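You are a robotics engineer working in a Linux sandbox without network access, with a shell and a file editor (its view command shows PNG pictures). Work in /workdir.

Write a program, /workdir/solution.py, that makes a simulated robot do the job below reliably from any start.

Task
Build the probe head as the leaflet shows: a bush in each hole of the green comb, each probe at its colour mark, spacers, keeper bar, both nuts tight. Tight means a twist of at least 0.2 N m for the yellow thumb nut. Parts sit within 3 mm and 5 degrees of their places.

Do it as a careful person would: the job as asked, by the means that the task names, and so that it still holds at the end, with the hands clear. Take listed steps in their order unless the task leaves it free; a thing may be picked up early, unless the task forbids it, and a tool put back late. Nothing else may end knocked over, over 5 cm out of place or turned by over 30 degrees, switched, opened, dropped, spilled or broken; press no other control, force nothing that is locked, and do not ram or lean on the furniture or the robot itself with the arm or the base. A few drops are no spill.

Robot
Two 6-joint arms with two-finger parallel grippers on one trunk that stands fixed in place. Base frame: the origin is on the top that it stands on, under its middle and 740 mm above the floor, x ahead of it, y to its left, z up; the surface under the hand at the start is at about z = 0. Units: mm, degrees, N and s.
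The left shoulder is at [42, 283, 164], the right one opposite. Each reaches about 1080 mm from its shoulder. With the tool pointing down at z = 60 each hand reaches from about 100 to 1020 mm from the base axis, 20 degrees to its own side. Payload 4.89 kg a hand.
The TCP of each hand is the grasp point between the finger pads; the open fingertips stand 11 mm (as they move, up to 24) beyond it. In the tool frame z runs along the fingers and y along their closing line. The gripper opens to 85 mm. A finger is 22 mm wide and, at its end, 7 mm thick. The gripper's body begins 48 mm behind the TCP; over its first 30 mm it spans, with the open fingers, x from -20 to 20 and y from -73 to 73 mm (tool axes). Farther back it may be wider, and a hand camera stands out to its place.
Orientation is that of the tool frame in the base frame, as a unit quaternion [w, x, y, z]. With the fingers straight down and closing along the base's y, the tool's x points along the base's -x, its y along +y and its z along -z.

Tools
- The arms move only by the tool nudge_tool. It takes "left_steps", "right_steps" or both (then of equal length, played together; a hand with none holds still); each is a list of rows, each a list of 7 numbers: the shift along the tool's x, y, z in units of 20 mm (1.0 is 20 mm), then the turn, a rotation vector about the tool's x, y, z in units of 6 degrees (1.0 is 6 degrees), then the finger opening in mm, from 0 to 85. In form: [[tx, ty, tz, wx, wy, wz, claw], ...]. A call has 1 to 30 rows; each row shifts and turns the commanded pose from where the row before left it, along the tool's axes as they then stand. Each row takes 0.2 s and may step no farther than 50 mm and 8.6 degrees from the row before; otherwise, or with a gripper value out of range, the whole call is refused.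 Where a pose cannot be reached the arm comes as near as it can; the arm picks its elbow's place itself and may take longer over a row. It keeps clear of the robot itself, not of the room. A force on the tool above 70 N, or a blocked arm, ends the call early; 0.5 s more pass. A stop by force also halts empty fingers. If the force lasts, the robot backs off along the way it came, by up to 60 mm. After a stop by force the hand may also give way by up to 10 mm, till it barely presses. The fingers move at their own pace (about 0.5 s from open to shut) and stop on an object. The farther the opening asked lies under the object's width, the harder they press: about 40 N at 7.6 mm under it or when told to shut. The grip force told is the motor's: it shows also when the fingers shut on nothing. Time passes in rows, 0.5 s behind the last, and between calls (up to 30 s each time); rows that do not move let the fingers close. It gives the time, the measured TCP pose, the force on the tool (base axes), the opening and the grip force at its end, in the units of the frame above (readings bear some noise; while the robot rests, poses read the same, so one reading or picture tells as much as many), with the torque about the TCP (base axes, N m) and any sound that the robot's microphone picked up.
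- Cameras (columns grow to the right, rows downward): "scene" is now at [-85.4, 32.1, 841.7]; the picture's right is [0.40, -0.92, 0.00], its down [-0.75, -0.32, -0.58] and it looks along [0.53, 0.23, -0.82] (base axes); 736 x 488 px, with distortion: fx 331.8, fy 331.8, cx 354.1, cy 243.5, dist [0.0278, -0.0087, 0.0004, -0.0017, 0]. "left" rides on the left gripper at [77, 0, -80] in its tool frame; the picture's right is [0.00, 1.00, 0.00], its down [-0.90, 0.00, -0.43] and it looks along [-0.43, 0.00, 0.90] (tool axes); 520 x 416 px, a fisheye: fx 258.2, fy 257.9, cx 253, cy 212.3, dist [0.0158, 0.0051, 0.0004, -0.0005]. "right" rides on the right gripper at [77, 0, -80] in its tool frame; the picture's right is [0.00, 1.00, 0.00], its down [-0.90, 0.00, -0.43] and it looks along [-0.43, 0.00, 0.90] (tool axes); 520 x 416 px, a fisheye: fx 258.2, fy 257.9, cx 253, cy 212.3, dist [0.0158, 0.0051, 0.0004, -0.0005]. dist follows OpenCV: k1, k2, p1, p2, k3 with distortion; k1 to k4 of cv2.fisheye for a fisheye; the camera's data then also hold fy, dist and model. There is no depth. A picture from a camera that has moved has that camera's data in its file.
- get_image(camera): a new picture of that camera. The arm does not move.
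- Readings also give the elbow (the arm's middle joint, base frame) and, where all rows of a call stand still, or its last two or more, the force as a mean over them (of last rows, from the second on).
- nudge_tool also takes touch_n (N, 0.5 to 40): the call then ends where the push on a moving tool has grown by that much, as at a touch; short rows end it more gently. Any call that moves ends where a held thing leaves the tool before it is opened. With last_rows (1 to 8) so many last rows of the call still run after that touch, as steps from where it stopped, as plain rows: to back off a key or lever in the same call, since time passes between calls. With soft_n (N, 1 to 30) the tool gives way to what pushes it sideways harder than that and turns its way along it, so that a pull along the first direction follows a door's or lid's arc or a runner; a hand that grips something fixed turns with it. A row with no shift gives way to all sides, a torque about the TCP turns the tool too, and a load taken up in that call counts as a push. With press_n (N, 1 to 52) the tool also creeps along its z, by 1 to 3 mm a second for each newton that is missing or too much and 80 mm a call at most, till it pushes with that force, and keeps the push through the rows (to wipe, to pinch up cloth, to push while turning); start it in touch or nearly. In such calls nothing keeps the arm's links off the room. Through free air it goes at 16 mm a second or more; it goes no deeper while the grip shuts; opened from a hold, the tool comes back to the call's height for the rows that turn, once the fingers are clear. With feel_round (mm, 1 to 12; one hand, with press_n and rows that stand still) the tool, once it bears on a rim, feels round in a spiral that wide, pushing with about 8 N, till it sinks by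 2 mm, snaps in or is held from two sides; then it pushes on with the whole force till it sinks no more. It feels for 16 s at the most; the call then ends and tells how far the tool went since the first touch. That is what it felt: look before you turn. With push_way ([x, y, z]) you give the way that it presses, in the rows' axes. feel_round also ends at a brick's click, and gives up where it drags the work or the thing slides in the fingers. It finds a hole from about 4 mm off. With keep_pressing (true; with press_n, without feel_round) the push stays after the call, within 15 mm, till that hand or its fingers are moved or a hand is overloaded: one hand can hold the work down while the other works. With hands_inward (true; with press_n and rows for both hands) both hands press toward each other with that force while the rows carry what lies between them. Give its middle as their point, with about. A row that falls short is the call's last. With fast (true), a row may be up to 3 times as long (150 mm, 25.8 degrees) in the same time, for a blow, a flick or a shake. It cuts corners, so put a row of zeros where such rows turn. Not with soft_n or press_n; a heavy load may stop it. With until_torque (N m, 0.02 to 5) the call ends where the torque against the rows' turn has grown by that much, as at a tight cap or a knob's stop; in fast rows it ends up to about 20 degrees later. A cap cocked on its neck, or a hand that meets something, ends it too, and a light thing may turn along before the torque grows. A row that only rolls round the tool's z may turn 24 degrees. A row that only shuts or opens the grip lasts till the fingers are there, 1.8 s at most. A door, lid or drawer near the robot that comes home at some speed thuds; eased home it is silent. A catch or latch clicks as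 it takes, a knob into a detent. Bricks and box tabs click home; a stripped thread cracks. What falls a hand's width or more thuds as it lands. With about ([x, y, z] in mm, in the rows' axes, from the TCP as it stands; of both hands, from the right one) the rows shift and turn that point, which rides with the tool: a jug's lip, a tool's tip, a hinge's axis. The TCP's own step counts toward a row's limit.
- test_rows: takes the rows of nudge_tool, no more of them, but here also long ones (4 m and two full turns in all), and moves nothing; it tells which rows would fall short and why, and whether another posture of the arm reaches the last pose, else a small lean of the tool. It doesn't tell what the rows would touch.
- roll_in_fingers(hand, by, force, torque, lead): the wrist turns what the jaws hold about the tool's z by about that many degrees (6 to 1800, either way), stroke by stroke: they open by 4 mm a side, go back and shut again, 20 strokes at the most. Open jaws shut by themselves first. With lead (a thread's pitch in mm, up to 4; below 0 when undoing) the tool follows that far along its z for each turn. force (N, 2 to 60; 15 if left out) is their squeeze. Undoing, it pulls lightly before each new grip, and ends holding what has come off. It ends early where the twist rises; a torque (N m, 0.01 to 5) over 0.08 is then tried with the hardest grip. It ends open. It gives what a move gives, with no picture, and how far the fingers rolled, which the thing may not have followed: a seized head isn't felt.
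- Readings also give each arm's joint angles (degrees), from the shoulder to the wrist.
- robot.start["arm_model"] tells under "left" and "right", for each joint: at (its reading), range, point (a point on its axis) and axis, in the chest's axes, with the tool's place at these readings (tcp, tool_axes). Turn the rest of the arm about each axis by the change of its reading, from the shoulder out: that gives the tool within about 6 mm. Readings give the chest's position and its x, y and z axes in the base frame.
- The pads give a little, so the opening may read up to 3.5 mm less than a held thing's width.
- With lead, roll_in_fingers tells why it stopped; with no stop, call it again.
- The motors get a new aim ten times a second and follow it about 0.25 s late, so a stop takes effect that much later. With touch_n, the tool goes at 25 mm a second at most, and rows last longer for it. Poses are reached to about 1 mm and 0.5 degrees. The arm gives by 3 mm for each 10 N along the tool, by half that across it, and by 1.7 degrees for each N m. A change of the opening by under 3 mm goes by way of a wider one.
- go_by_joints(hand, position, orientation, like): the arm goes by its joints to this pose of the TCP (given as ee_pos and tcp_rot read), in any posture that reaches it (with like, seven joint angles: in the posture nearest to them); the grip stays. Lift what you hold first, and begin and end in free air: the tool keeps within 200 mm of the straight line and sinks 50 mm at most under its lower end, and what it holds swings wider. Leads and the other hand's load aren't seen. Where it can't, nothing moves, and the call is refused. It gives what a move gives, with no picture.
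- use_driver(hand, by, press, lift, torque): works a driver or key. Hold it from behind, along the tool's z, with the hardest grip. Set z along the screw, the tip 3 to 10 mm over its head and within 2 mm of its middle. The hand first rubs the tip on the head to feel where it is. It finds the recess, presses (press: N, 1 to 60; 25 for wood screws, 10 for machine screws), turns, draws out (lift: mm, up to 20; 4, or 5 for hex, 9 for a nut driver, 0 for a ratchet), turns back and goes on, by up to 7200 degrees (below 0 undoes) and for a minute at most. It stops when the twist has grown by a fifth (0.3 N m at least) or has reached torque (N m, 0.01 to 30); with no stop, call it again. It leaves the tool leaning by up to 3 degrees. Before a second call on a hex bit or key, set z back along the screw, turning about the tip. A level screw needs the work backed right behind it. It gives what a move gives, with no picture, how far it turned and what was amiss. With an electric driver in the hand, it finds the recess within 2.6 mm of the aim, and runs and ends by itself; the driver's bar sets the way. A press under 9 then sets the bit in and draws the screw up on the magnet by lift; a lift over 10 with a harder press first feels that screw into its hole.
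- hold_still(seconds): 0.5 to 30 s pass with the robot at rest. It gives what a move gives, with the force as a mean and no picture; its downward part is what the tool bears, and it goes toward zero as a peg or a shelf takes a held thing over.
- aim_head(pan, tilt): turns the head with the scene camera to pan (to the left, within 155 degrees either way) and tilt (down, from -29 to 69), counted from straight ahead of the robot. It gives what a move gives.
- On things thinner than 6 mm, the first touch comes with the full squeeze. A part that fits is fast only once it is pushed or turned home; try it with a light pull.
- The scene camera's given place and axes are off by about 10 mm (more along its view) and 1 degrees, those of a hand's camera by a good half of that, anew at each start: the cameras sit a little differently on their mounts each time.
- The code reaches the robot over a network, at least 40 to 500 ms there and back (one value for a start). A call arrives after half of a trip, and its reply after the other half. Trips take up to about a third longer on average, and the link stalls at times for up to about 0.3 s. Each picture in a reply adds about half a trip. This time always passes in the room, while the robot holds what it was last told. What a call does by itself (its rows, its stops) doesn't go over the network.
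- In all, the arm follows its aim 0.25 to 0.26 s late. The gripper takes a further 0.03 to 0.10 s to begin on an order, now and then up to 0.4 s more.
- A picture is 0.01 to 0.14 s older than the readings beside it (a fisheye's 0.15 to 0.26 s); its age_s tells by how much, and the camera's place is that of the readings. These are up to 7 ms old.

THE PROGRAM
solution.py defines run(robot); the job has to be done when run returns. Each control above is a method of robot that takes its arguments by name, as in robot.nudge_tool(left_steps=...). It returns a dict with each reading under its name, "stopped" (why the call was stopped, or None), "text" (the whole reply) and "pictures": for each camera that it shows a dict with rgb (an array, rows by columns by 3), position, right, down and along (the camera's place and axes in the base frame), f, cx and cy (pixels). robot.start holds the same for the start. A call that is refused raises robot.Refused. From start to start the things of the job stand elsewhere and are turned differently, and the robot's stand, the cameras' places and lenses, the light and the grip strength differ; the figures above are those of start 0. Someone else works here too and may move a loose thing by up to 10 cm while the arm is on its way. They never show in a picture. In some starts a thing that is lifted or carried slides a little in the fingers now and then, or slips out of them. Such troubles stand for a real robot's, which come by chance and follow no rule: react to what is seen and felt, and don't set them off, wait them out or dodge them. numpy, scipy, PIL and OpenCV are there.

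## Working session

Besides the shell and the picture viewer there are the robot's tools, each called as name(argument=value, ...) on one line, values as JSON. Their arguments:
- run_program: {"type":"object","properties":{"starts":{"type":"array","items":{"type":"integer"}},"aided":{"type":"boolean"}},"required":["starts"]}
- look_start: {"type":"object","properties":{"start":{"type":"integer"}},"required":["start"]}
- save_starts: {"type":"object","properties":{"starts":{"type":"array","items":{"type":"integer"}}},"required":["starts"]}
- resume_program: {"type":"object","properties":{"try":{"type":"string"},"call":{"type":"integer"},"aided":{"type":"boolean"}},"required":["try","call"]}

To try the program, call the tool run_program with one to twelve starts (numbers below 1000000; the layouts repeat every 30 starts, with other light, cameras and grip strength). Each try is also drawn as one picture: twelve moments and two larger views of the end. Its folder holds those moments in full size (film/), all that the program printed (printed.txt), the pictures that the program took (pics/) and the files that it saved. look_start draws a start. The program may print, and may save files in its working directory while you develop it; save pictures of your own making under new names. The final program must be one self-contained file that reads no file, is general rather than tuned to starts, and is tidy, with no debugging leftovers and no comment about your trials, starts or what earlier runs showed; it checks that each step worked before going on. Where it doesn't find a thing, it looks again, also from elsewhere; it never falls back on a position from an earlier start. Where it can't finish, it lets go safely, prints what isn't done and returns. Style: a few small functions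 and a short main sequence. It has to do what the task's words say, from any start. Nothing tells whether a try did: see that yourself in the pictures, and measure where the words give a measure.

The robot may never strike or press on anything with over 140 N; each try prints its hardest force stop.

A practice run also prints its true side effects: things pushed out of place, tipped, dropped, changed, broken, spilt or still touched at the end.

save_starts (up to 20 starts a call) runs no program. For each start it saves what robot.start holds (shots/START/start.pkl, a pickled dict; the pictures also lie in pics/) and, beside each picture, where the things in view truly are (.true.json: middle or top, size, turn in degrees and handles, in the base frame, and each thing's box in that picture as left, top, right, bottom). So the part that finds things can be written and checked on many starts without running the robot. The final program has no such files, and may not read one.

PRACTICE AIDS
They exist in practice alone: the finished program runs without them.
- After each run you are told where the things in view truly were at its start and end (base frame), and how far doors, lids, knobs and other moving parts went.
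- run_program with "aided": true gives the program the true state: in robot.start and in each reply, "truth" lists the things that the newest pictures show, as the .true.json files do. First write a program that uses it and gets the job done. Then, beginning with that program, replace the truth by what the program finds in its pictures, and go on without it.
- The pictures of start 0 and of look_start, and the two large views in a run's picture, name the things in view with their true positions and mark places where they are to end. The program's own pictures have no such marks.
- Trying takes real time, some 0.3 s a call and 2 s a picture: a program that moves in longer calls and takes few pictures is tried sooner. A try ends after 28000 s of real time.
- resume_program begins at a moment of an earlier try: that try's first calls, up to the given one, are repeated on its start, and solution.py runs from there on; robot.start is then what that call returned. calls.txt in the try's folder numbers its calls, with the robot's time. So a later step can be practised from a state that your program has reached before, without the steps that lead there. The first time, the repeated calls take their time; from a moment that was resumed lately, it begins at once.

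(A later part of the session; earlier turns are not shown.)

View /tmp/a.png

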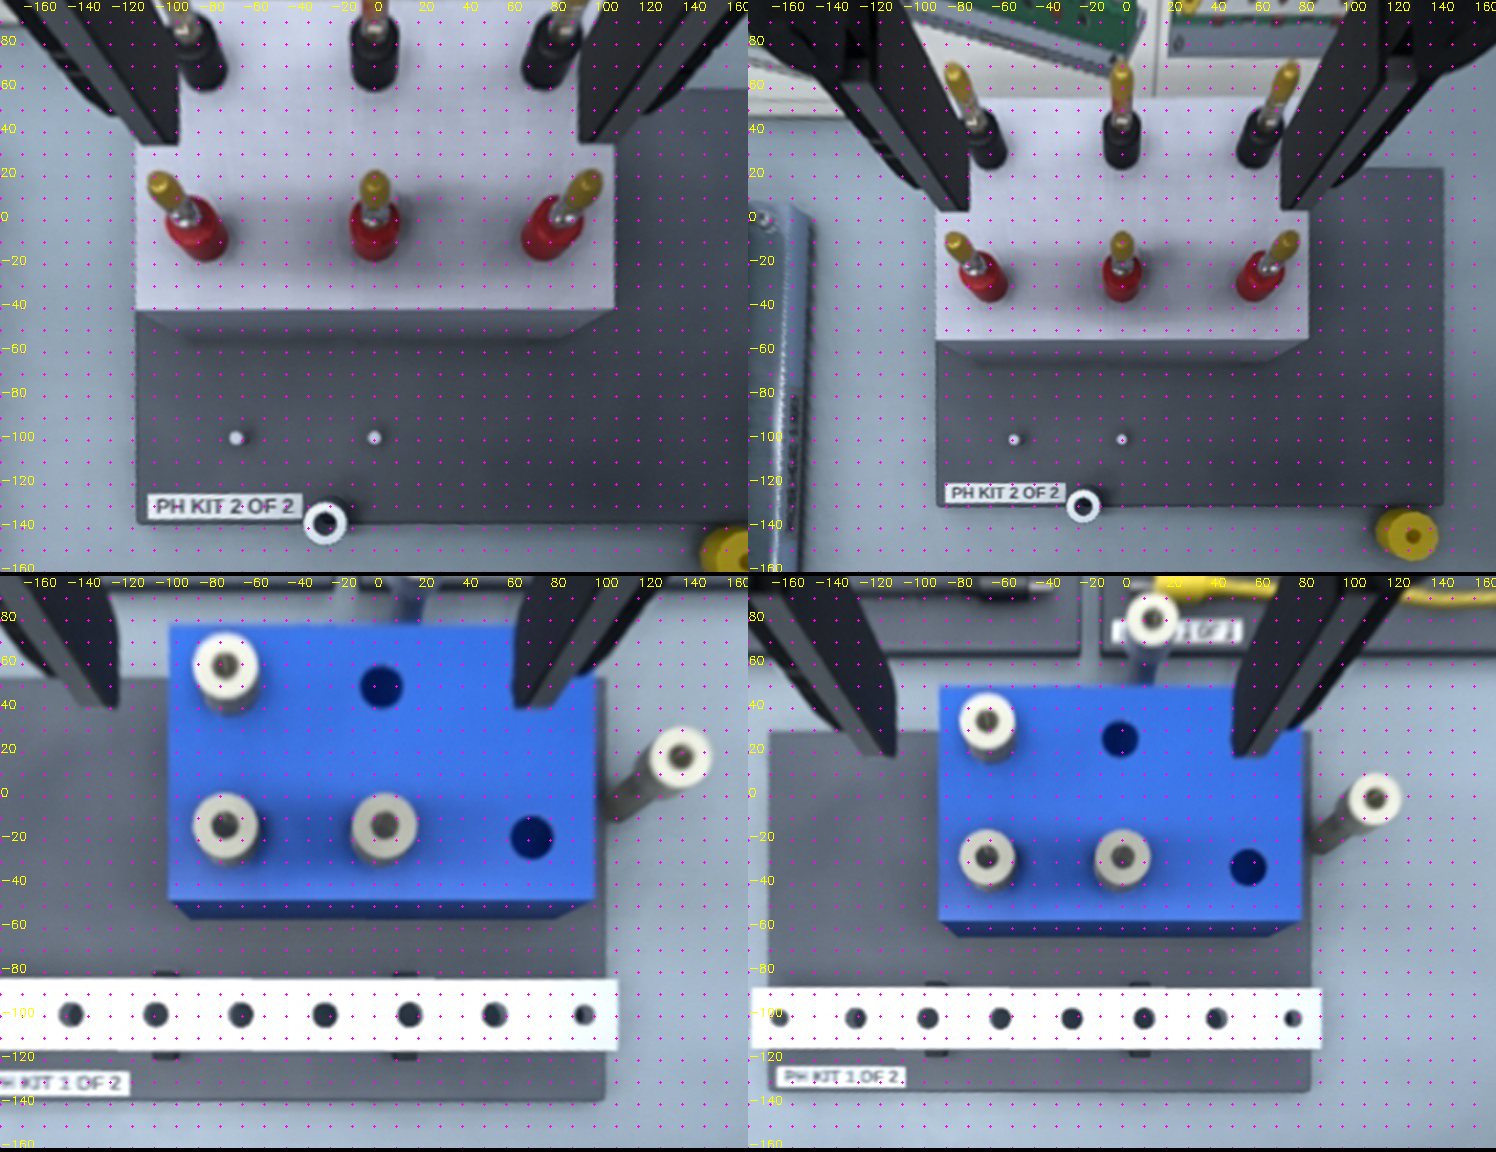

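```bash
cd /workdir; ls; ls dev runs; cat dev/base0.py dev/cam.py
```

```text
dev
pics
runs
shots
solution.py
start0
tools_show.py
dev:
ba.py
base0.py
cam.py
combfit.py
crop.py
f.sh
mont.py
ortho.py

runs:
002_start0
003_start7
004_start37
004_start7
005_start0
005_start37
005_start6
005_start7
006_start37
006_start67
006_start7
import numpy as np, cv2, time, pickle
from scipy.spatial.transform import Rotation as Rot
np.set_printoptions(precision=2,suppress=True,linewidth=200)
def quat_R(q): return Rot.from_quat([q[1],q[2],q[3],q[0]]).as_matrix()
def R_quat(R):
    x,y,z,w=Rot.from_matrix(R).as_quat(); return [float(w),float(x),float(y),float(z)]
DOWN=np.diag([-1.,1,-1])
def rz(a): return Rot.from_euler('z',a,degrees=True).as_matrix()
def ry(a): return Rot.from_euler('y',a,degrees=True).as_matrix()
def rx(a): return Rot.from_euler('x',a,degrees=True).as_matrix()
def down(yaw=0,pitch=0,roll=0): return rz(yaw)@ry(-pitch)@rx(roll)@DOWN
LOG=[]
class Arm:
    def __init__(s,robot,name):
        s.r=robot; s.n=name; s.read(robot.start); s.claw=min(85,s.width); s.cp=s.p.copy(); s.cR=s.R.copy()
    def read(s,rep):
        s.rep=rep
        s.p=np.array(rep[s.n+'_ee_pos'],float); s.R=quat_R(rep[s.n+'_tcp_rot'])
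        s.width=rep[s.n+'_grip_width']; s.F=np.array(rep[s.n+'_force']); s.T=np.array(rep[s.n+'_ft_torque'])
        s.q=rep[s.n+'_joint angles']
        return rep
    def rows(s,p,R,claw,step=45,turn=8):
        p=np.array(p,float)
        rv=Rot.from_matrix(s.cR.T@R).as_rotvec()
        n=int(max(1,np.ceil(np.linalg.norm(p-s.cp)/step),np.ceil(np.degrees(np.linalg.norm(rv))/turn)))
        out=[];Rc=s.cR
        for i in range(n):
            out.append([*(Rc.T@(p-s.cp)/n/20),*(np.degrees(rv)/n/6),claw])
            Rc=Rc@Rot.from_rotvec(rv/n).as_matrix()
        return [[float(v) for v in r] for r in out]
    def go(s,p=None,R=None,claw=None,step=45,turn=8,wait=0,**kw):
        if claw is not None: s.claw=claw
        p=s.cp if p is None else np.array(p,float); R=s.cR if R is None else R
        rows=s.rows(p,R,s.claw,step,turn)+[[0,0,0,0,0,0,s.claw]]*wait
        for i in range(0,len(rows),30):
            s.read(s.r.nudge_tool(**{s.n+'_steps':rows[i:i+30]},**kw))
            if s.rep['stopped']: break
        s.cp,s.cR=p.copy(),R
        if s.rep['stopped']: s.cp,s.cR=s.p.copy(),s.R.copy()
        s.say('go',p,R)
        return s.rep
    def say(s,what,p=None,R=None):
        p=s.cp if p is None else p; R=s.cR if R is None else R
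        print('%.1f'%s.rep['time'],s.n[0],what,p,'err',s.p-p,'rot',np.degrees(Rot.from_matrix(s.R@R.T).as_rotvec()),'F',s.F,'T',s.T,'w',s.width,s.rep[s.n+'_gripper_force'],s.rep['stopped'] or '', extra(s.rep))
    def call(s,name,**kw):
        s.read(getattr(s.r,name)(**kw)); s.say(name); return s.rep
    def pic(s,tag=''):
        r=s.r.get_image(camera=s.n)
        LOG.append(dict(tag=tag,hand=s.n,p=s.p,R=s.R,width=s.width,q=s.q,pic=r['pictures'][s.n],truth=r.get('truth')))
        return r
def extra(rep):
    known=('time','left_','right_','chest','head pan','left joints','right joints')
    return ' | '.join(l for l in rep['text'].split('\n') if not l.startswith(known) and l!=rep['stopped'])
def dump(): pickle.dump(LOG,open('log.pkl','wb'))
import numpy as np, cv2, pickle
from scipy.spatial.transform import Rotation as Rot
np.set_printoptions(precision=2,suppress=True,linewidth=200)
class Cam:
    def __init__(s,pic,fix=np.zeros(6)):
        s.pic=pic
        R=np.array([pic['right'],pic['down'],pic['along']],float).T
        u,_,vt=np.linalg.svd(R); R=u@vt
        s.p=np.array(pic['position'],float)+R@fix[:3]; s.R=R@Rot.from_rotvec(np.radians(fix[3:6])).as_matrix()
        s.f=np.array([pic['f'],pic['fy']]); s.c=np.array([pic['cx'],pic['cy']]); s.k=np.array(pic['dist'],float)
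        if len(fix)>6: s.f=s.f*(1+fix[6]/100); s.c=s.c+fix[7:9]
    def project(s,P):
        q=(np.asarray(P,float)-s.p)@s.R
        r=np.hypot(q[...,0],q[...,1])+1e-9; t=np.arctan2(r,q[...,2]); t2=t*t; k=s.k
        d=t*(1+t2*(k[0]+t2*(k[1]+t2*(k[2]+t2*k[3]))))
        return q[...,:2]*(d/r)[...,None]*s.f+s.c
    def rays(s,uv):
        m=(np.asarray(uv,float)-s.c)/s.f; d=np.linalg.norm(m,axis=-1)+1e-12; t=d.copy(); k=s.k
        for _ in range(6):
            t2=t*t; t=d/(1+t2*(k[0]+t2*(k[1]+t2*(k[2]+t2*k[3]))))
        return np.concatenate([m*(np.sin(t)/d)[...,None],np.cos(t)[...,None]],-1)@s.R.T
    def at(s,uv,z):
        r=s.rays(uv); return s.p+r*((z-s.p[2])/r[...,2])[...,None]
```

```bash
cd /workdir; cat dev/combfit.py; cat dev/mont.py dev/crop.py dev/f.sh; cat tools_show.py
```

```text
import sys; sys.path.insert(0,'dev')
from cam import *
from scipy.optimize import least_squares
log=pickle.load(open('runs/003_start7/log.pkl','rb'))
L=[l for l in log if l['tag']=='comb']
def rz(a): return Rot.from_euler('z',a,degrees=True).as_matrix()
def model(d):
    pitch,r,zt,hl,hw,my,mw,ml=d
    P=[];T=[]
    a=np.linspace(0,2*np.pi,24,endpoint=False); o=np.ones_like(a)
    for i in range(6):
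        x=(i-2.5)*pitch
        P.append(np.c_[x+r*np.cos(a),r*np.sin(a),zt*o]); T.append(np.c_[-np.sin(a),np.cos(a),0*o])
        for s in (-1,1):
            P.append([[x+s*ml,my,zt]]);T.append([[0,1,0]])
            P.append([[x+k,my+s*mw,zt] for k in (-4,0,4)]);T.append([[1,0,0]]*3)
    for s in (-1,1):
        xs=np.linspace(-135,135,28)
        P.append([[x,s*hw,zt] for x in xs]);T.append([[1,0,0]]*28)
        P.append([[s*hl,y,zt] for y in np.linspace(-17,17,8)]);T.append([[0,1,0]]*8)
    return np.vstack(P),np.vstack(T).astype(float)
def edges(img,uv,n,reach):
    t=np.arange(-reach-1,reach+1.01,0.5)
    g=(uv[:,None]+n[:,None]*t[None,:,None]).astype(np.float32)
    pr=cv2.remap(img,g[...,0],g[...,1],cv2.INTER_CUBIC)
    d=np.linalg.norm(pr[:,2:]-pr[:,:-2],axis=2); t=t[1:-1]
    k=np.argmax((d*np.exp(-0.5*(t/reach)**2))[:,1:-1],1)+1; i=np.arange(len(k))
    a,b,c=d[i,k-1],d[i,k],d[i,k+1]
    ok=(b>=a)&(b>=c)&(b>6)
    return t[k]+0.25*(a-c)/np.minimum(a-2*b+c,-1e-6),ok
def world(x):
    P,T=model(x[9:17]); R=rz(x[8]); return P@R.T+[x[6],x[7],0],T@R.T
x=np.r_[1.58,7.95,-5.07,0.25,-0.42,0.57,286,76,-2, 36,8.5,60,144,22,-17.5,3,7]
c=Cam(L[3]['pic'],x[:6])
for z in (55,60,65): print(z,c.at(np.array([[520-220/1.5,416-289/1.5],[520-579/1.5,416-296/1.5],[520-128/1.5,416-324/1.5],[520-672/1.5,416-335/1.5],[520-147/1.5,416-256/1.5]]),z)[:,:2].ravel())
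def fit(x,views,free,reaches):
  for reach in reaches:
    P,T=world(x); obs=[]
    for l in views:
        c=Cam(l['pic'],x[:6]); uv=c.project(P); t=c.project(P+0.1*T)-uv; t/=np.linalg.norm(t,axis=1,keepdims=True); n=np.c_[-t[:,1],t[:,0]]
        off,ok=edges(l['pic']['rgb'].astype(np.float32),uv,n,reach)
        obs.append((uv+n*off[:,None],n,ok))
    def res(y):
        z=x.copy(); z[free]=y
        P,_=world(z)
        return np.concatenate([((Cam(l['pic'],z[:6]).project(P)-o[0])*o[1]).sum(1)[o[2]] for l,o in zip(views,obs)])
    r=least_squares(res,x[free],loss='cauchy',f_scale=reach/6); x=x.copy(); x[free]=r.x
  return x,np.median(np.abs(r.fun))
x,m=fit(x,L,np.arange(17),(6,6,4,3,2,2)); print(x,m)
for l in L:
    y,m=fit(x,[l],np.arange(6),(2,2)); y2,m2=fit(x,[l],np.arange(3),(2,2)); print(y[:6]-x[:6],'%.2f'%m,y2[:3]-x[:3],'%.2f'%m2, Cam(l['pic']).R.T@(l['p']+l['R']@[77.1,0,-80.1]-l['pic']['position']))
im=L[3]['pic']['rgb'][...,::-1]; im=cv2.resize(im,None,fx=3,fy=3,interpolation=cv2.INTER_CUBIC)
for u in Cam(L[3]['pic'],x[:6]).project(world(x)[0]): cv2.circle(im,tuple(np.round((u+.5)*3-.5).astype(int)),1,(0,255,255),-1)
cv2.imwrite('/tmp/a.png',im[450:850])
import cv2,sys,numpy as np
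# usage: mont.py out scale cols rot files...
out,sc,cols,rot=sys.argv[1],float(sys.argv[2]),int(sys.argv[3]),int(sys.argv[4])
ims=[]
for f in sys.argv[5:]:
    im=cv2.imread(f)
    if rot: im=im[::-1,::-1].copy()
    im=cv2.resize(im,None,fx=sc,fy=sc,interpolation=cv2.INTER_CUBIC if sc>1 else cv2.INTER_AREA)
    cv2.putText(im,f.split('/')[-1][:-4],(5,15),0,0.5,(0,255,255),1)
    ims.append(im)
h=max(i.shape[0] for i in ims);w=max(i.shape[1] for i in ims)
ims=[cv2.copyMakeBorder(i,0,h-i.shape[0],0,w-i.shape[1],0) for i in ims]
while len(ims)%cols: ims.append(np.zeros_like(ims[0]))
cv2.imwrite(out,np.vstack([np.hstack(ims[i:i+cols]) for i in range(0,len(ims),cols)]))
import cv2,sys,numpy as np,pickle
# crop.py log out scale cols x0 y0 x1 y1 tags/idx...
log=pickle.load(open(sys.argv[1],'rb')); out=sys.argv[2]; sc=float(sys.argv[3]); cols=int(sys.argv[4]); x0,y0,x1,y1=map(int,sys.argv[5:9])
ims=[]
for t in sys.argv[9:]:
    for i,l in enumerate(log):
        if l['tag']==t or str(i)==t:
            im=l['pic']['rgb'][::-1,::-1,::-1][y0:y1,x0:x1]
            im=cv2.resize(im,None,fx=sc,fy=sc,interpolation=cv2.INTER_CUBIC)
            cv2.putText(im,'%d %s'%(i,l['tag']),(5,15),0,0.5,(0,255,255),1); ims.append(im)
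while len(ims)%cols: ims.append(np.zeros_like(ims[0]))
cv2.imwrite(out,np.vstack([np.hstack(ims[i:i+cols]) for i in range(0,len(ims),cols)]))
sed -e 's/rot \[[^]]*\]//' -e 's/  */ /g' -e 's/the force on the tool changed by as much as was asked; the commanded pose now lies on the row.s line, as far along as the tool got/TOUCH/' -e 's/; the commanded pose is now the measured one//'
import json,pickle,glob,sys
import numpy as np
for s in range(20):
    print('---',s)
    seen={}
    for c in ['scene','left','right']:
        for t in json.load(open(f'shots/{s}/pics/000_{c}.true.json'))['things']:
            seen[(t['name'],tuple(t['centre']))]=t
    by={}
    for (n,c),t in seen.items(): by.setdefault(n,[]).append((tuple(int(x) for x in c),int(t['yaw']),t['tilt']))
    for n in sorted(by): print(n,[ (c if n not in('green probe comb','keeper bar') else (c,y)) for c,y,ti in by[n]], set(ti for _,_,ti in by[n]))
```

```bash
cd /workdir; cat solution.py; python3 tools_show.py | head -80
```

```text
import numpy as np, cv2, time, pickle
from scipy.spatial.transform import Rotation as Rot
np.set_printoptions(precision=2,suppress=True,linewidth=200)
def quat_R(q): return Rot.from_quat([q[1],q[2],q[3],q[0]]).as_matrix()
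def R_quat(R):
    x,y,z,w=Rot.from_matrix(R).as_quat(); return [float(w),float(x),float(y),float(z)]
DOWN=np.diag([-1.,1,-1])
def rz(a): return Rot.from_euler('z',a,degrees=True).as_matrix()
def ry(a): return Rot.from_euler('y',a,degrees=True).as_matrix()
def rx(a): return Rot.from_euler('x',a,degrees=True).as_matrix()
def down(yaw=0,pitch=0,roll=0): return rz(yaw)@ry(-pitch)@rx(roll)@DOWN
LOG=[]
class Arm:
    def __init__(s,robot,name):
        s.r=robot; s.n=name; s.read(robot.start); s.claw=min(85,s.width); s.cp=s.p.copy(); s.cR=s.R.copy()
    def read(s,rep):
        s.rep=rep
        s.p=np.array(rep[s.n+'_ee_pos'],float); s.R=quat_R(rep[s.n+'_tcp_rot'])
        s.width=rep[s.n+'_grip_width']; s.F=np.array(rep[s.n+'_force']); s.T=np.array(rep[s.n+'_ft_torque'])
        s.q=rep[s.n+'_joint angles']
        return rep
    def rows(s,p,R,claw,step=45,turn=8):
        p=np.array(p,float)
        rv=Rot.from_matrix(s.cR.T@R).as_rotvec()
        n=int(max(1,np.ceil(np.linalg.norm(p-s.cp)/step),np.ceil(np.degrees(np.linalg.norm(rv))/turn)))
        out=[];Rc=s.cR
        for i in range(n):
            out.append([*(Rc.T@(p-s.cp)/n/20),*(np.degrees(rv)/n/6),claw])
            Rc=Rc@Rot.from_rotvec(rv/n).as_matrix()
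        return [[float(v) for v in r] for r in out]
    def go(s,p=None,R=None,claw=None,step=45,turn=8,wait=0,**kw):
        if claw is not None: s.claw=claw
        p=s.cp if p is None else np.array(p,float); R=s.cR if R is None else R
        rows=s.rows(p,R,s.claw,step,turn)+[[0,0,0,0,0,0,s.claw]]*wait
        for i in range(0,len(rows),30):
            s.read(s.r.nudge_tool(**{s.n+'_steps':rows[i:i+30]},**kw))
            if s.rep['stopped']: break
        s.cp,s.cR=p.copy(),R
        if s.rep['stopped']: s.cp,s.cR=s.p.copy(),s.R.copy()
        s.say('go',p,R)
        return s.rep
    def say(s,what,p=None,R=None):
        p=s.cp if p is None else p; R=s.cR if R is None else R
        print('%.1f'%s.rep['time'],s.n[0],what,p,'err',s.p-p,'rot',np.degrees(Rot.from_matrix(s.R@R.T).as_rotvec()),'F',s.F,'T',s.T,'w',s.width,s.rep[s.n+'_gripper_force'],s.rep['stopped'] or '', extra(s.rep))
    def call(s,name,**kw):
        s.read(getattr(s.r,name)(**kw)); s.say(name); return s.rep
    def pic(s,tag=''):
        r=s.r.get_image(camera=s.n)
        LOG.append(dict(tag=tag,hand=s.n,p=s.p,R=s.R,width=s.width,q=s.q,pic=r['pictures'][s.n],truth=r.get('truth')))
        return r
def extra(rep):
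    known=('time','left_','right_','chest','head pan','left joints','right joints')
    return ' | '.join(l for l in rep['text'].split('\n') if not l.startswith(known) and l!=rep['stopped'])
def dump(): pickle.dump(LOG,open('log.pkl','wb'))

C=np.array([286.5,76.3,0]); YAW=-2.06
def at(x,z): return C+rz(YAW)@[x,0,z]
def sync(A): A.cp,A.cR=A.p.copy(),A.R.copy()
def pick(A,p,z,yaw,opening,tag):
    A.go([p[0],p[1],170],down(yaw),claw=opening)
    A.go([p[0],p[1],z+25],wait=2)
    A.go([p[0],p[1],z],step=10,wait=2)
    A.go(claw=0)
    A.go([p[0],p[1],170],step=25,wait=1)
    if tag: A.pic(tag+'_held')
def put(A,x,z0,z1,yaw,opening,tag,release=True):
    A.go(at(x,170),down(yaw))
    A.go(at(x,z0+5),wait=3)
    if tag: A.pic(tag+'_over')
    A.go(at(x,z1-4),step=3,touch_n=3)
    if A.p[2]>z1+3:
        A.read(A.r.nudge_tool(**{A.n+'_steps':[[0,0,0,0,0,0,A.claw]]*2},press_n=8,feel_round=3)); A.say('feel'); sync(A)
    if tag: A.pic(tag+'_in')
    if release:
        A.go(claw=opening)
        A.go(at(x,170),step=25)
def e1(robot,L,Rr,own):
    pick(Rr,(263,-145),44,0,36,'sp'); put(Rr,-128,134,92,YAW,34,'sp')
    pick(Rr,(168,-165),36,0,36,''); put(Rr,128,134,92,YAW,34,'')
    Rr.go([250,-200,200])
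    L.go([400,400,250],down(-90))
    pick(L,(298,455),42.5,-90,50,'bar'); put(L,0,122.5,104.5,YAW,46,'bar')
    L.go([400,330,250],down(0)); Rr.go([480,-480,380]); Rr.go([480,-480,450])
    L.go([330,0,200],down(-60)); Rr=L
    pick(Rr,(243,-329),27,-60,46,'nut'); put(Rr,128,125,125,YAW,44,'nut',False)
    if not own:
        for i in range(4):
            r=Rr.call('roll_in_fingers',hand='left',by=360 if i==0 else 1800,lead=1.25,torque=0.35); print(Rr.q); sync(Rr)
            r=Rr.pic('roll'); print([t for t in r['truth'] if 'nut' in t['name'] or 'comb' in t['name']])
            if Rr.p[2]<116: break
    else:
        def turn(by,claw,**kw):
            n=int(np.ceil(abs(by)/24))
            Rr.read(robot.nudge_tool(left_steps=[[0,0,0,0,0,by/n/6,claw]]*n,**kw)); sync(Rr); Rr.say('turn'); print(Rr.q)
        turn(-130,0,press_n=4)
        for i in range(10):
            turn(288,0,press_n=4,until_torque=0.35)
            if Rr.rep['stopped']: break
            Rr.go(claw=40); turn(-288,40); Rr.go(claw=0)
        Rr.go(claw=40)
        r=Rr.pic('roll'); print([t for t in r['truth'] if 'nut' in t['name'] or 'comb' in t['name']])
    Rr.go(Rr.cp+[0,0,60]); Rr.go(at(0,170),down(YAW+90),wait=1); Rr.pic('end')
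def e2(robot,L,Rr):
    L.go([400,420,250],down(0))
    first=True
    for r in (140,170,200,230,260):
        for yaw in (0,45,90,135,180,-45,-90,-135):
            out=[]
            for pitch in (-45,-20,0,20):
                cp,cR=L.cp,L.cR
                R=down(yaw,pitch)
                rows=L.rows([400,420,250],down(yaw*0.99),85,500,200); L.cR=down(yaw*0.99)
                rows+=L.rows([60+r,420,200],R,85,500,200); L.cp,L.cR=np.array([60+r,420,200.]),R
                rows+=L.rows([60+r,420,45],R,85,500,200); L.cp,L.cR=cp,cR
                t=robot.test_rows(left_steps=rows)
                if first: print({k:v for k,v in t.items() if k!='truth'}); first=False
                print('T',r,yaw,pitch,t['text'].replace('\n',' | '))
    Rr.go([450,-100,200],down(0,0,0)); L.go([450,230,200],down(0),claw=40)
    Rr.go([450,-20,180],down(90,62),claw=85,wait=2); Rr.pic('hand')
    L.go([450,230,200],down(90),wait=2); Rr.pic('hand')
    L.go([450,230,200],down(90),claw=85,wait=2); Rr.pic('hand')
    L.go([500,300,300],down(0),claw=85,wait=2); 
    Rr.go([280,170,170],down(135,62),claw=85,wait=2); Rr.pic('shoulder')
def e3(robot,L,Rr):
    L.go([520,400,356])
    Rr.go([255,216,160],down(-49),claw=66); Rr.go([255,216,64],wait=2); Rr.go(claw=0); Rr.call('hold_still',seconds=0.6)
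    Rr.go([255,216,76],step=4,wait=4); Rr.pic('lift')
    Rr.go([255,130,76],down(-10),step=12,turn=5,wait=3)
    Rr.go([255,130,60],step=3,touch_n=15); Rr.go(claw=66); Rr.go([255,130,160]); Rr.pic('moved')
    Rr.go([255,130,64],wait=2); Rr.go(claw=0)
    for i in range(3): Rr.go(Rr.cp+[0,-4,0],step=2,wait=2)
    for i in range(3): Rr.go(Rr.cp+[4,0,0],step=2,wait=2)
    for i in range(3): Rr.go(R=down(-10+3*(i+1)),turn=1,wait=2)
    Rr.go(claw=66); Rr.go([255,130,160]); Rr.go([350,-200,250],down(0))
    L.go([368,575,100],down(0)); L.go([368,575,250])
def e4(robot,L,Rr):
    Rr.go([400,-100,200])
    def eased(p,n):
        t=np.linspace(0,1,n+1); u=t**3*(10-15*t+6*t*t); p=np.array(p,float)
        rows=[[*map(float,Rr.cR.T@(p-Rr.cp)*d/20),0,0,0,85] for d in np.diff(u)]
        Rr.read(robot.nudge_tool(right_steps=rows)); Rr.cp=p; Rr.say('eased')
    def watch(tag):
        Rr.pic(tag)
        for i in range(2): Rr.call('hold_still',seconds=0.5); Rr.pic(tag)
    Rr.go([286,76,190],down(70),wait=3); Rr.pic('cal')
    Rr.go([286,76,160],down(-70),wait=3); Rr.pic('cal')
    Rr.go([400,-100,200],down(0))
    Rr.go([286,76,200]); watch('a')
    Rr.go([286,76,140]); watch('b')
    Rr.go([400,-100,200])
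    eased([286,76,200],10); watch('c')
    eased([286,76,140],5); watch('d')
    for d in ([1,0,0],[0,1,0],[-1,-1,0],[0,0,-5],[0,0,-5]): Rr.go(Rr.cp+d); Rr.pic('small')
def run(robot):
  try:
    L=Arm(robot,'left'); Rr=Arm(robot,'right')
    cx=[t for t in robot.start['truth'] if 'comb' in t['name']][0]['centre'][0]
    f=robot.start['pictures']['right']['f']
    if cx==135: e2(robot,L,Rr)
    elif cx==255: e3(robot,L,Rr)
    elif abs(robot.start['right_ee_pos'][1]-F7)<0.5: e1(robot,L,Rr,False)
    elif abs(robot.start['right_ee_pos'][1]+380.5)>1.5: e1(robot,L,Rr,True)
    else: e4(robot,L,Rr)
  finally: dump(); print('.'*1500)
F7=-487.9
--- 0
black contact probe [(428, -5, 50), (428, -65, 50), (428, -125, 50)] {0}
green probe comb [((255, 216, 49), -49)] {0}
insulating bush [(368, 575, 29), (368, 515, 29), (395, 391, 19), (487, 615, 19), (428, 515, 29), (468, 396, 19)] {0}
keeper bar [((298, 555, 22), -90)] {0}
red contact probe [(368, -5, 50), (368, -65, 50), (368, -125, 50)] {0}
steel spacer [(331, 16, 20), (236, -33, 12)] {0}
--- 1
black contact probe [(378, -105, 50), (378, -165, 50), (378, -225, 50)] {0}
green probe comb [((244, 66, 49), -8)] {0}
insulating bush [(350, 515, 27), (318, 415, 29), (337, 296, 19), (426, 538, 10), (443, 440, 19), (418, 280, 10)] {0, 82}
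keeper bar [((248, 455, 22), -90)] {0}
red contact probe [(318, -105, 50), (318, -165, 50), (318, -225, 50)] {0}
steel spacer [(109, -51, 12), (245, -129, 20)] {0}
--- 2
black contact probe [(428, -5, 50), (428, -65, 50), (428, -125, 50)] {0}
green probe comb [((306, 264, 49), -5)] {0}
insulating bush [(368, 575, 29), (368, 515, 29), (368, 455, 29), (475, 578, 19), (428, 515, 29), (396, 406, 27)] {0}
keeper bar [((298, 555, 22), -90)] {0}
red contact probe [(368, -5, 50), (368, -65, 50), (368, -125, 50)] {0}
steel spacer [(322, -14, 20), (238, -42, 12)] {0}
--- 3
black contact probe [(428, -55, 50), (428, -115, 50), (428, -175, 50)] {0}
green probe comb [((288, 232, 49), 6)] {0}
insulating bush [(346, 568, 27), (368, 465, 29), (368, 405, 29), (475, 503, 19), (428, 465, 29), (491, 406, 19)] {0}
keeper bar [((298, 505, 22), -90)] {0}
red contact probe [(368, -55, 50), (368, -115, 50), (368, -175, 50)] {0}
steel spacer [(106, 1, 12), (165, -124, 12)] {0}
--- 4
black contact probe [(428, -105, 50), (428, -165, 50), (428, -225, 50)] {0}
green probe comb [((262, 197, 49), 175)] {0}
insulating bush [(368, 475, 29), (368, 415, 29), (368, 355, 29), (484, 487, 19), (428, 415, 29), (402, 296, 19)] {0}
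keeper bar [((298, 455, 22), -90)] {0}
red contact probe [(368, -105, 50), (368, -165, 50), (368, -225, 50)] {0}
steel spacer [(133, -56, 12), (109, -199, 12)] {0}
--- 5
black contact probe [(428, -5, 50), (428, -65, 50), (428, -125, 50)] {0}
green probe comb [((329, 218, 49), -102)] {0}
insulating bush [(368, 575, 29), (368, 515, 29), (368, 455, 29), (461, 568, 29), (428, 515, 29), (475, 407, 19)] {0, 3}
keeper bar [((298, 555, 22), -90)] {0}
red contact probe [(368, -5, 50), (368, -65, 50), (368, -125, 50)] {0}
steel spacer [(312, 14, 20), (241, -71, 8)] {0, 90}
--- 6
black contact probe [(328, -105, 50), (328, -165, 50), (328, -225, 50)] {0}
green probe comb [((135, 131, 49), -9)] {0}
insulating bush [(268, 475, 29), (268, 415, 29), (268, 355, 29), (374, 512, 19), (368, 372, 19), (387, 325, 19)] {0}
keeper bar [((198, 455, 22), -90)] {0}
red contact probe [(268, -105, 50), (268, -165, 50), (268, -225, 50)] {0}
steel spacer [(93, -93, 12), (188, -193, 20)] {0}
--- 7
black contact probe [(428, -105, 50), (428, -165, 50), (428, -225, 50)] {0}
green probe comb [((286, 76, 49), -2)] {0}
insulating bush [(368, 475, 29), (368, 415, 29), (400, 296, 19), (428, 475, 29), (484, 400, 19), (490, 325, 19)] {0}
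keeper bar [((298, 455, 22), -90)] {0}
red contact probe [(368, -105, 50), (368, -165, 50), (368, -225, 50)] {0}
steel spacer [(263, -145, 20), (168, -165, 12)] {0}
--- 8
black contact probe [(428, -55, 50), (428, -115, 50), (428, -175, 50)] {0}
green probe comb [((221, 165, 49), 168)] {0}
insulating bush [(368, 525, 29), (368, 465, 29), (368, 405, 29), (468, 540, 19), (461, 463, 29), (488, 328, 19)] {0, 1}
keeper bar [((298, 505, 22), -90)] {0}
red contact probe [(368, -55, 50), (368, -115, 50), (368, -175, 50)] {0}
steel spacer [(239, -87, 12), (316, -154, 20)] {0}
--- 9
black contact probe [(428, -5, 50), (428, -65, 50), (428, -125, 50)] {0}
green probe comb [((208, 220, 49), 44)] {0}
insulating bush [(368, 575, 29), (367, 454, 29), (413, 358, 19), (481, 597, 19), (473, 513, 19), (471, 425, 19)] {0}
keeper bar [((298, 555, 22), -90)] {0}
red contact probe [(368, -5, 50), (368, -65, 50), (368, -125, 50)] {0}
steel spacer [(246, -4, 8), (324, -96, 20)] {0, 90}
--- 10
black contact probe [(428, -105, 50), (428, -165, 50), (428, -225, 50)] {0}
green probe comb [((247, 152, 49), -148)] {0}
insulating bush [(391, 508, 29), (368, 415, 29), (368, 355, 29), (473, 517, 19), (487, 414, 19), (431, 243, 19)] {0, 2, 180}
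keeper bar [((298, 455, 22), -90)] {0}
red contact probe [(368, -105, 50), (368, -165, 50), (368, -225, 50)] {0}
steel spacer [(285, -67, 20), (203, -135, 12)] {0}
--- 11
black contact probe [(428, -5, 50), (428, -65, 50), (428, -125, 50)] {0}
green probe comb [((261, 188, 49), -12)] {0}
```

View /workdir/start0/pics/000_scene.png

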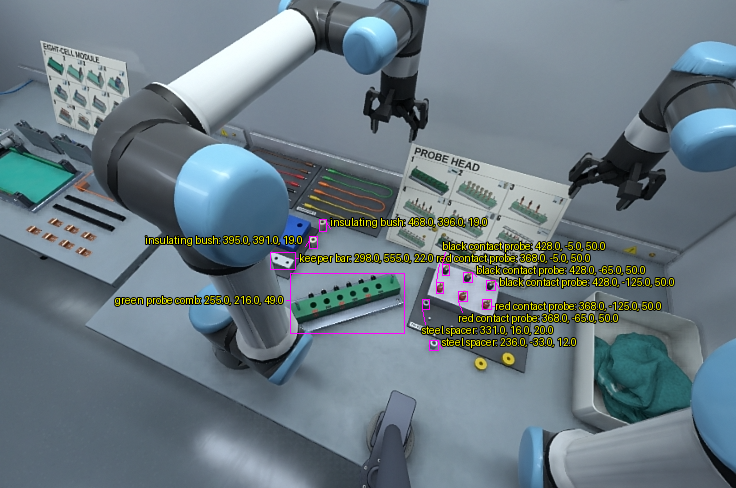

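```bash
cd /workdir; python3 tools_show.py | sed -n 78,200p | grep -v "contact probe"; ls shots/0 shots/0/pics; cat shots/0/pics/000_scene.json; python3 dev/mont.py /tmp/a.png 1 2 0 shots/0/pics/000_scene.png shots/6/pics/000_scene.png shots/10/pics/000_scene.png shots/16/pics/000_scene.png
```

```text
--- 11
green probe comb [((261, 188, 49), -12)] {0}
insulating bush [(361, 568, 29), (359, 508, 29), (344, 413, 28), (421, 566, 29), (419, 506, 29), (409, 372, 10)] {0, 82, 7}
keeper bar [((290, 550, 22), -92)] {0}
steel spacer [(175, -20, 12), (330, -103, 20)] {0}
--- 12
green probe comb [((274, 176, 49), 173)] {0}
insulating bush [(364, 515, 27), (368, 415, 29), (343, 315, 27), (436, 517, 27), (428, 415, 29), (455, 295, 19)] {0}
keeper bar [((298, 455, 22), -90)] {0}
steel spacer [(294, -42, 8), (281, -191, 20)] {0, 90}
--- 13
green probe comb [((269, 194, 49), -172)] {0}
insulating bush [(368, 575, 29), (368, 515, 29), (349, 409, 27), (428, 575, 29), (428, 515, 29), (462, 453, 29)] {0, 2}
keeper bar [((298, 555, 22), -90)] {0}
steel spacer [(329, -9, 20), (224, -28, 12)] {0}
--- 14
green probe comb [((223, 155, 49), 164)] {0}
insulating bush [(363, 566, 29), (362, 506, 29), (404, 349, 19), (461, 579, 19), (457, 479, 28), (454, 354, 19)] {0, 7}
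keeper bar [((293, 546, 22), -90)] {0}
steel spacer [(160, -28, 12), (300, -100, 20)] {0}
--- 15
green probe comb [((314, 265, 49), -120)] {0}
insulating bush [(361, 633, 29), (364, 573, 29), (406, 482, 29), (421, 636, 29), (463, 579, 19), (472, 425, 19)] {0}
keeper bar [((292, 609, 22), -87)] {0}
steel spacer [(278, 65, 20), (320, 15, 20)] {0}
--- 16
green probe comb [((258, 252, 49), 138)] {0}
insulating bush [(368, 625, 29), (368, 565, 29), (397, 356, 10), (470, 644, 19), (466, 571, 19), (493, 480, 19)] {0, 82}
keeper bar [((298, 605, 22), -90)] {0}
steel spacer [(296, 73, 20), (169, 24, 12)] {0}
--- 17
green probe comb [((263, 179, 49), -170)] {0}
insulating bush [(368, 575, 29), (368, 515, 29), (368, 455, 29), (467, 570, 19), (469, 498, 19), (486, 418, 19)] {0}
keeper bar [((298, 555, 22), -90)] {0}
steel spacer [(260, 35, 20), (120, -19, 12)] {0}
--- 18
green probe comb [((317, 76, 49), -152)] {0}
insulating bush [(368, 475, 29), (368, 415, 29), (368, 355, 29), (428, 475, 29), (477, 419, 19), (393, 310, 27)] {0}
keeper bar [((298, 455, 22), -90)] {0}
steel spacer [(237, -119, 8), (298, -165, 20)] {0, 90}
--- 19
green probe comb [((198, 168, 49), -145)] {0}
insulating bush [(367, 563, 27), (368, 465, 29), (356, 335, 19), (489, 550, 19), (462, 461, 29), (472, 343, 13)] {0, 3, 96}
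keeper bar [((298, 505, 22), -90)] {0}
steel spacer [(222, -79, 12), (317, -106, 20)] {0}
shots/0:
pics
start.pkl

shots/0/pics:
000_left.json
000_left.png
000_left.true.json
000_right.json
000_right.png
000_right.true.json
000_scene.json
000_scene.png
000_scene.true.json
{"position": [-85.4, 32.1, 841.7], "right": [0.3961, -0.9182, 0.0], "down": [-0.7489, -0.3231, -0.5786], "along": [0.5313, 0.2292, -0.8156], "f": 331.8, "cx": 354.1, "cy": 243.5, "fy": 331.8, "dist": [0.0278, -0.0087, 0.0004, -0.0017, 0], "model": "radial", "age_s": 0.037}
```

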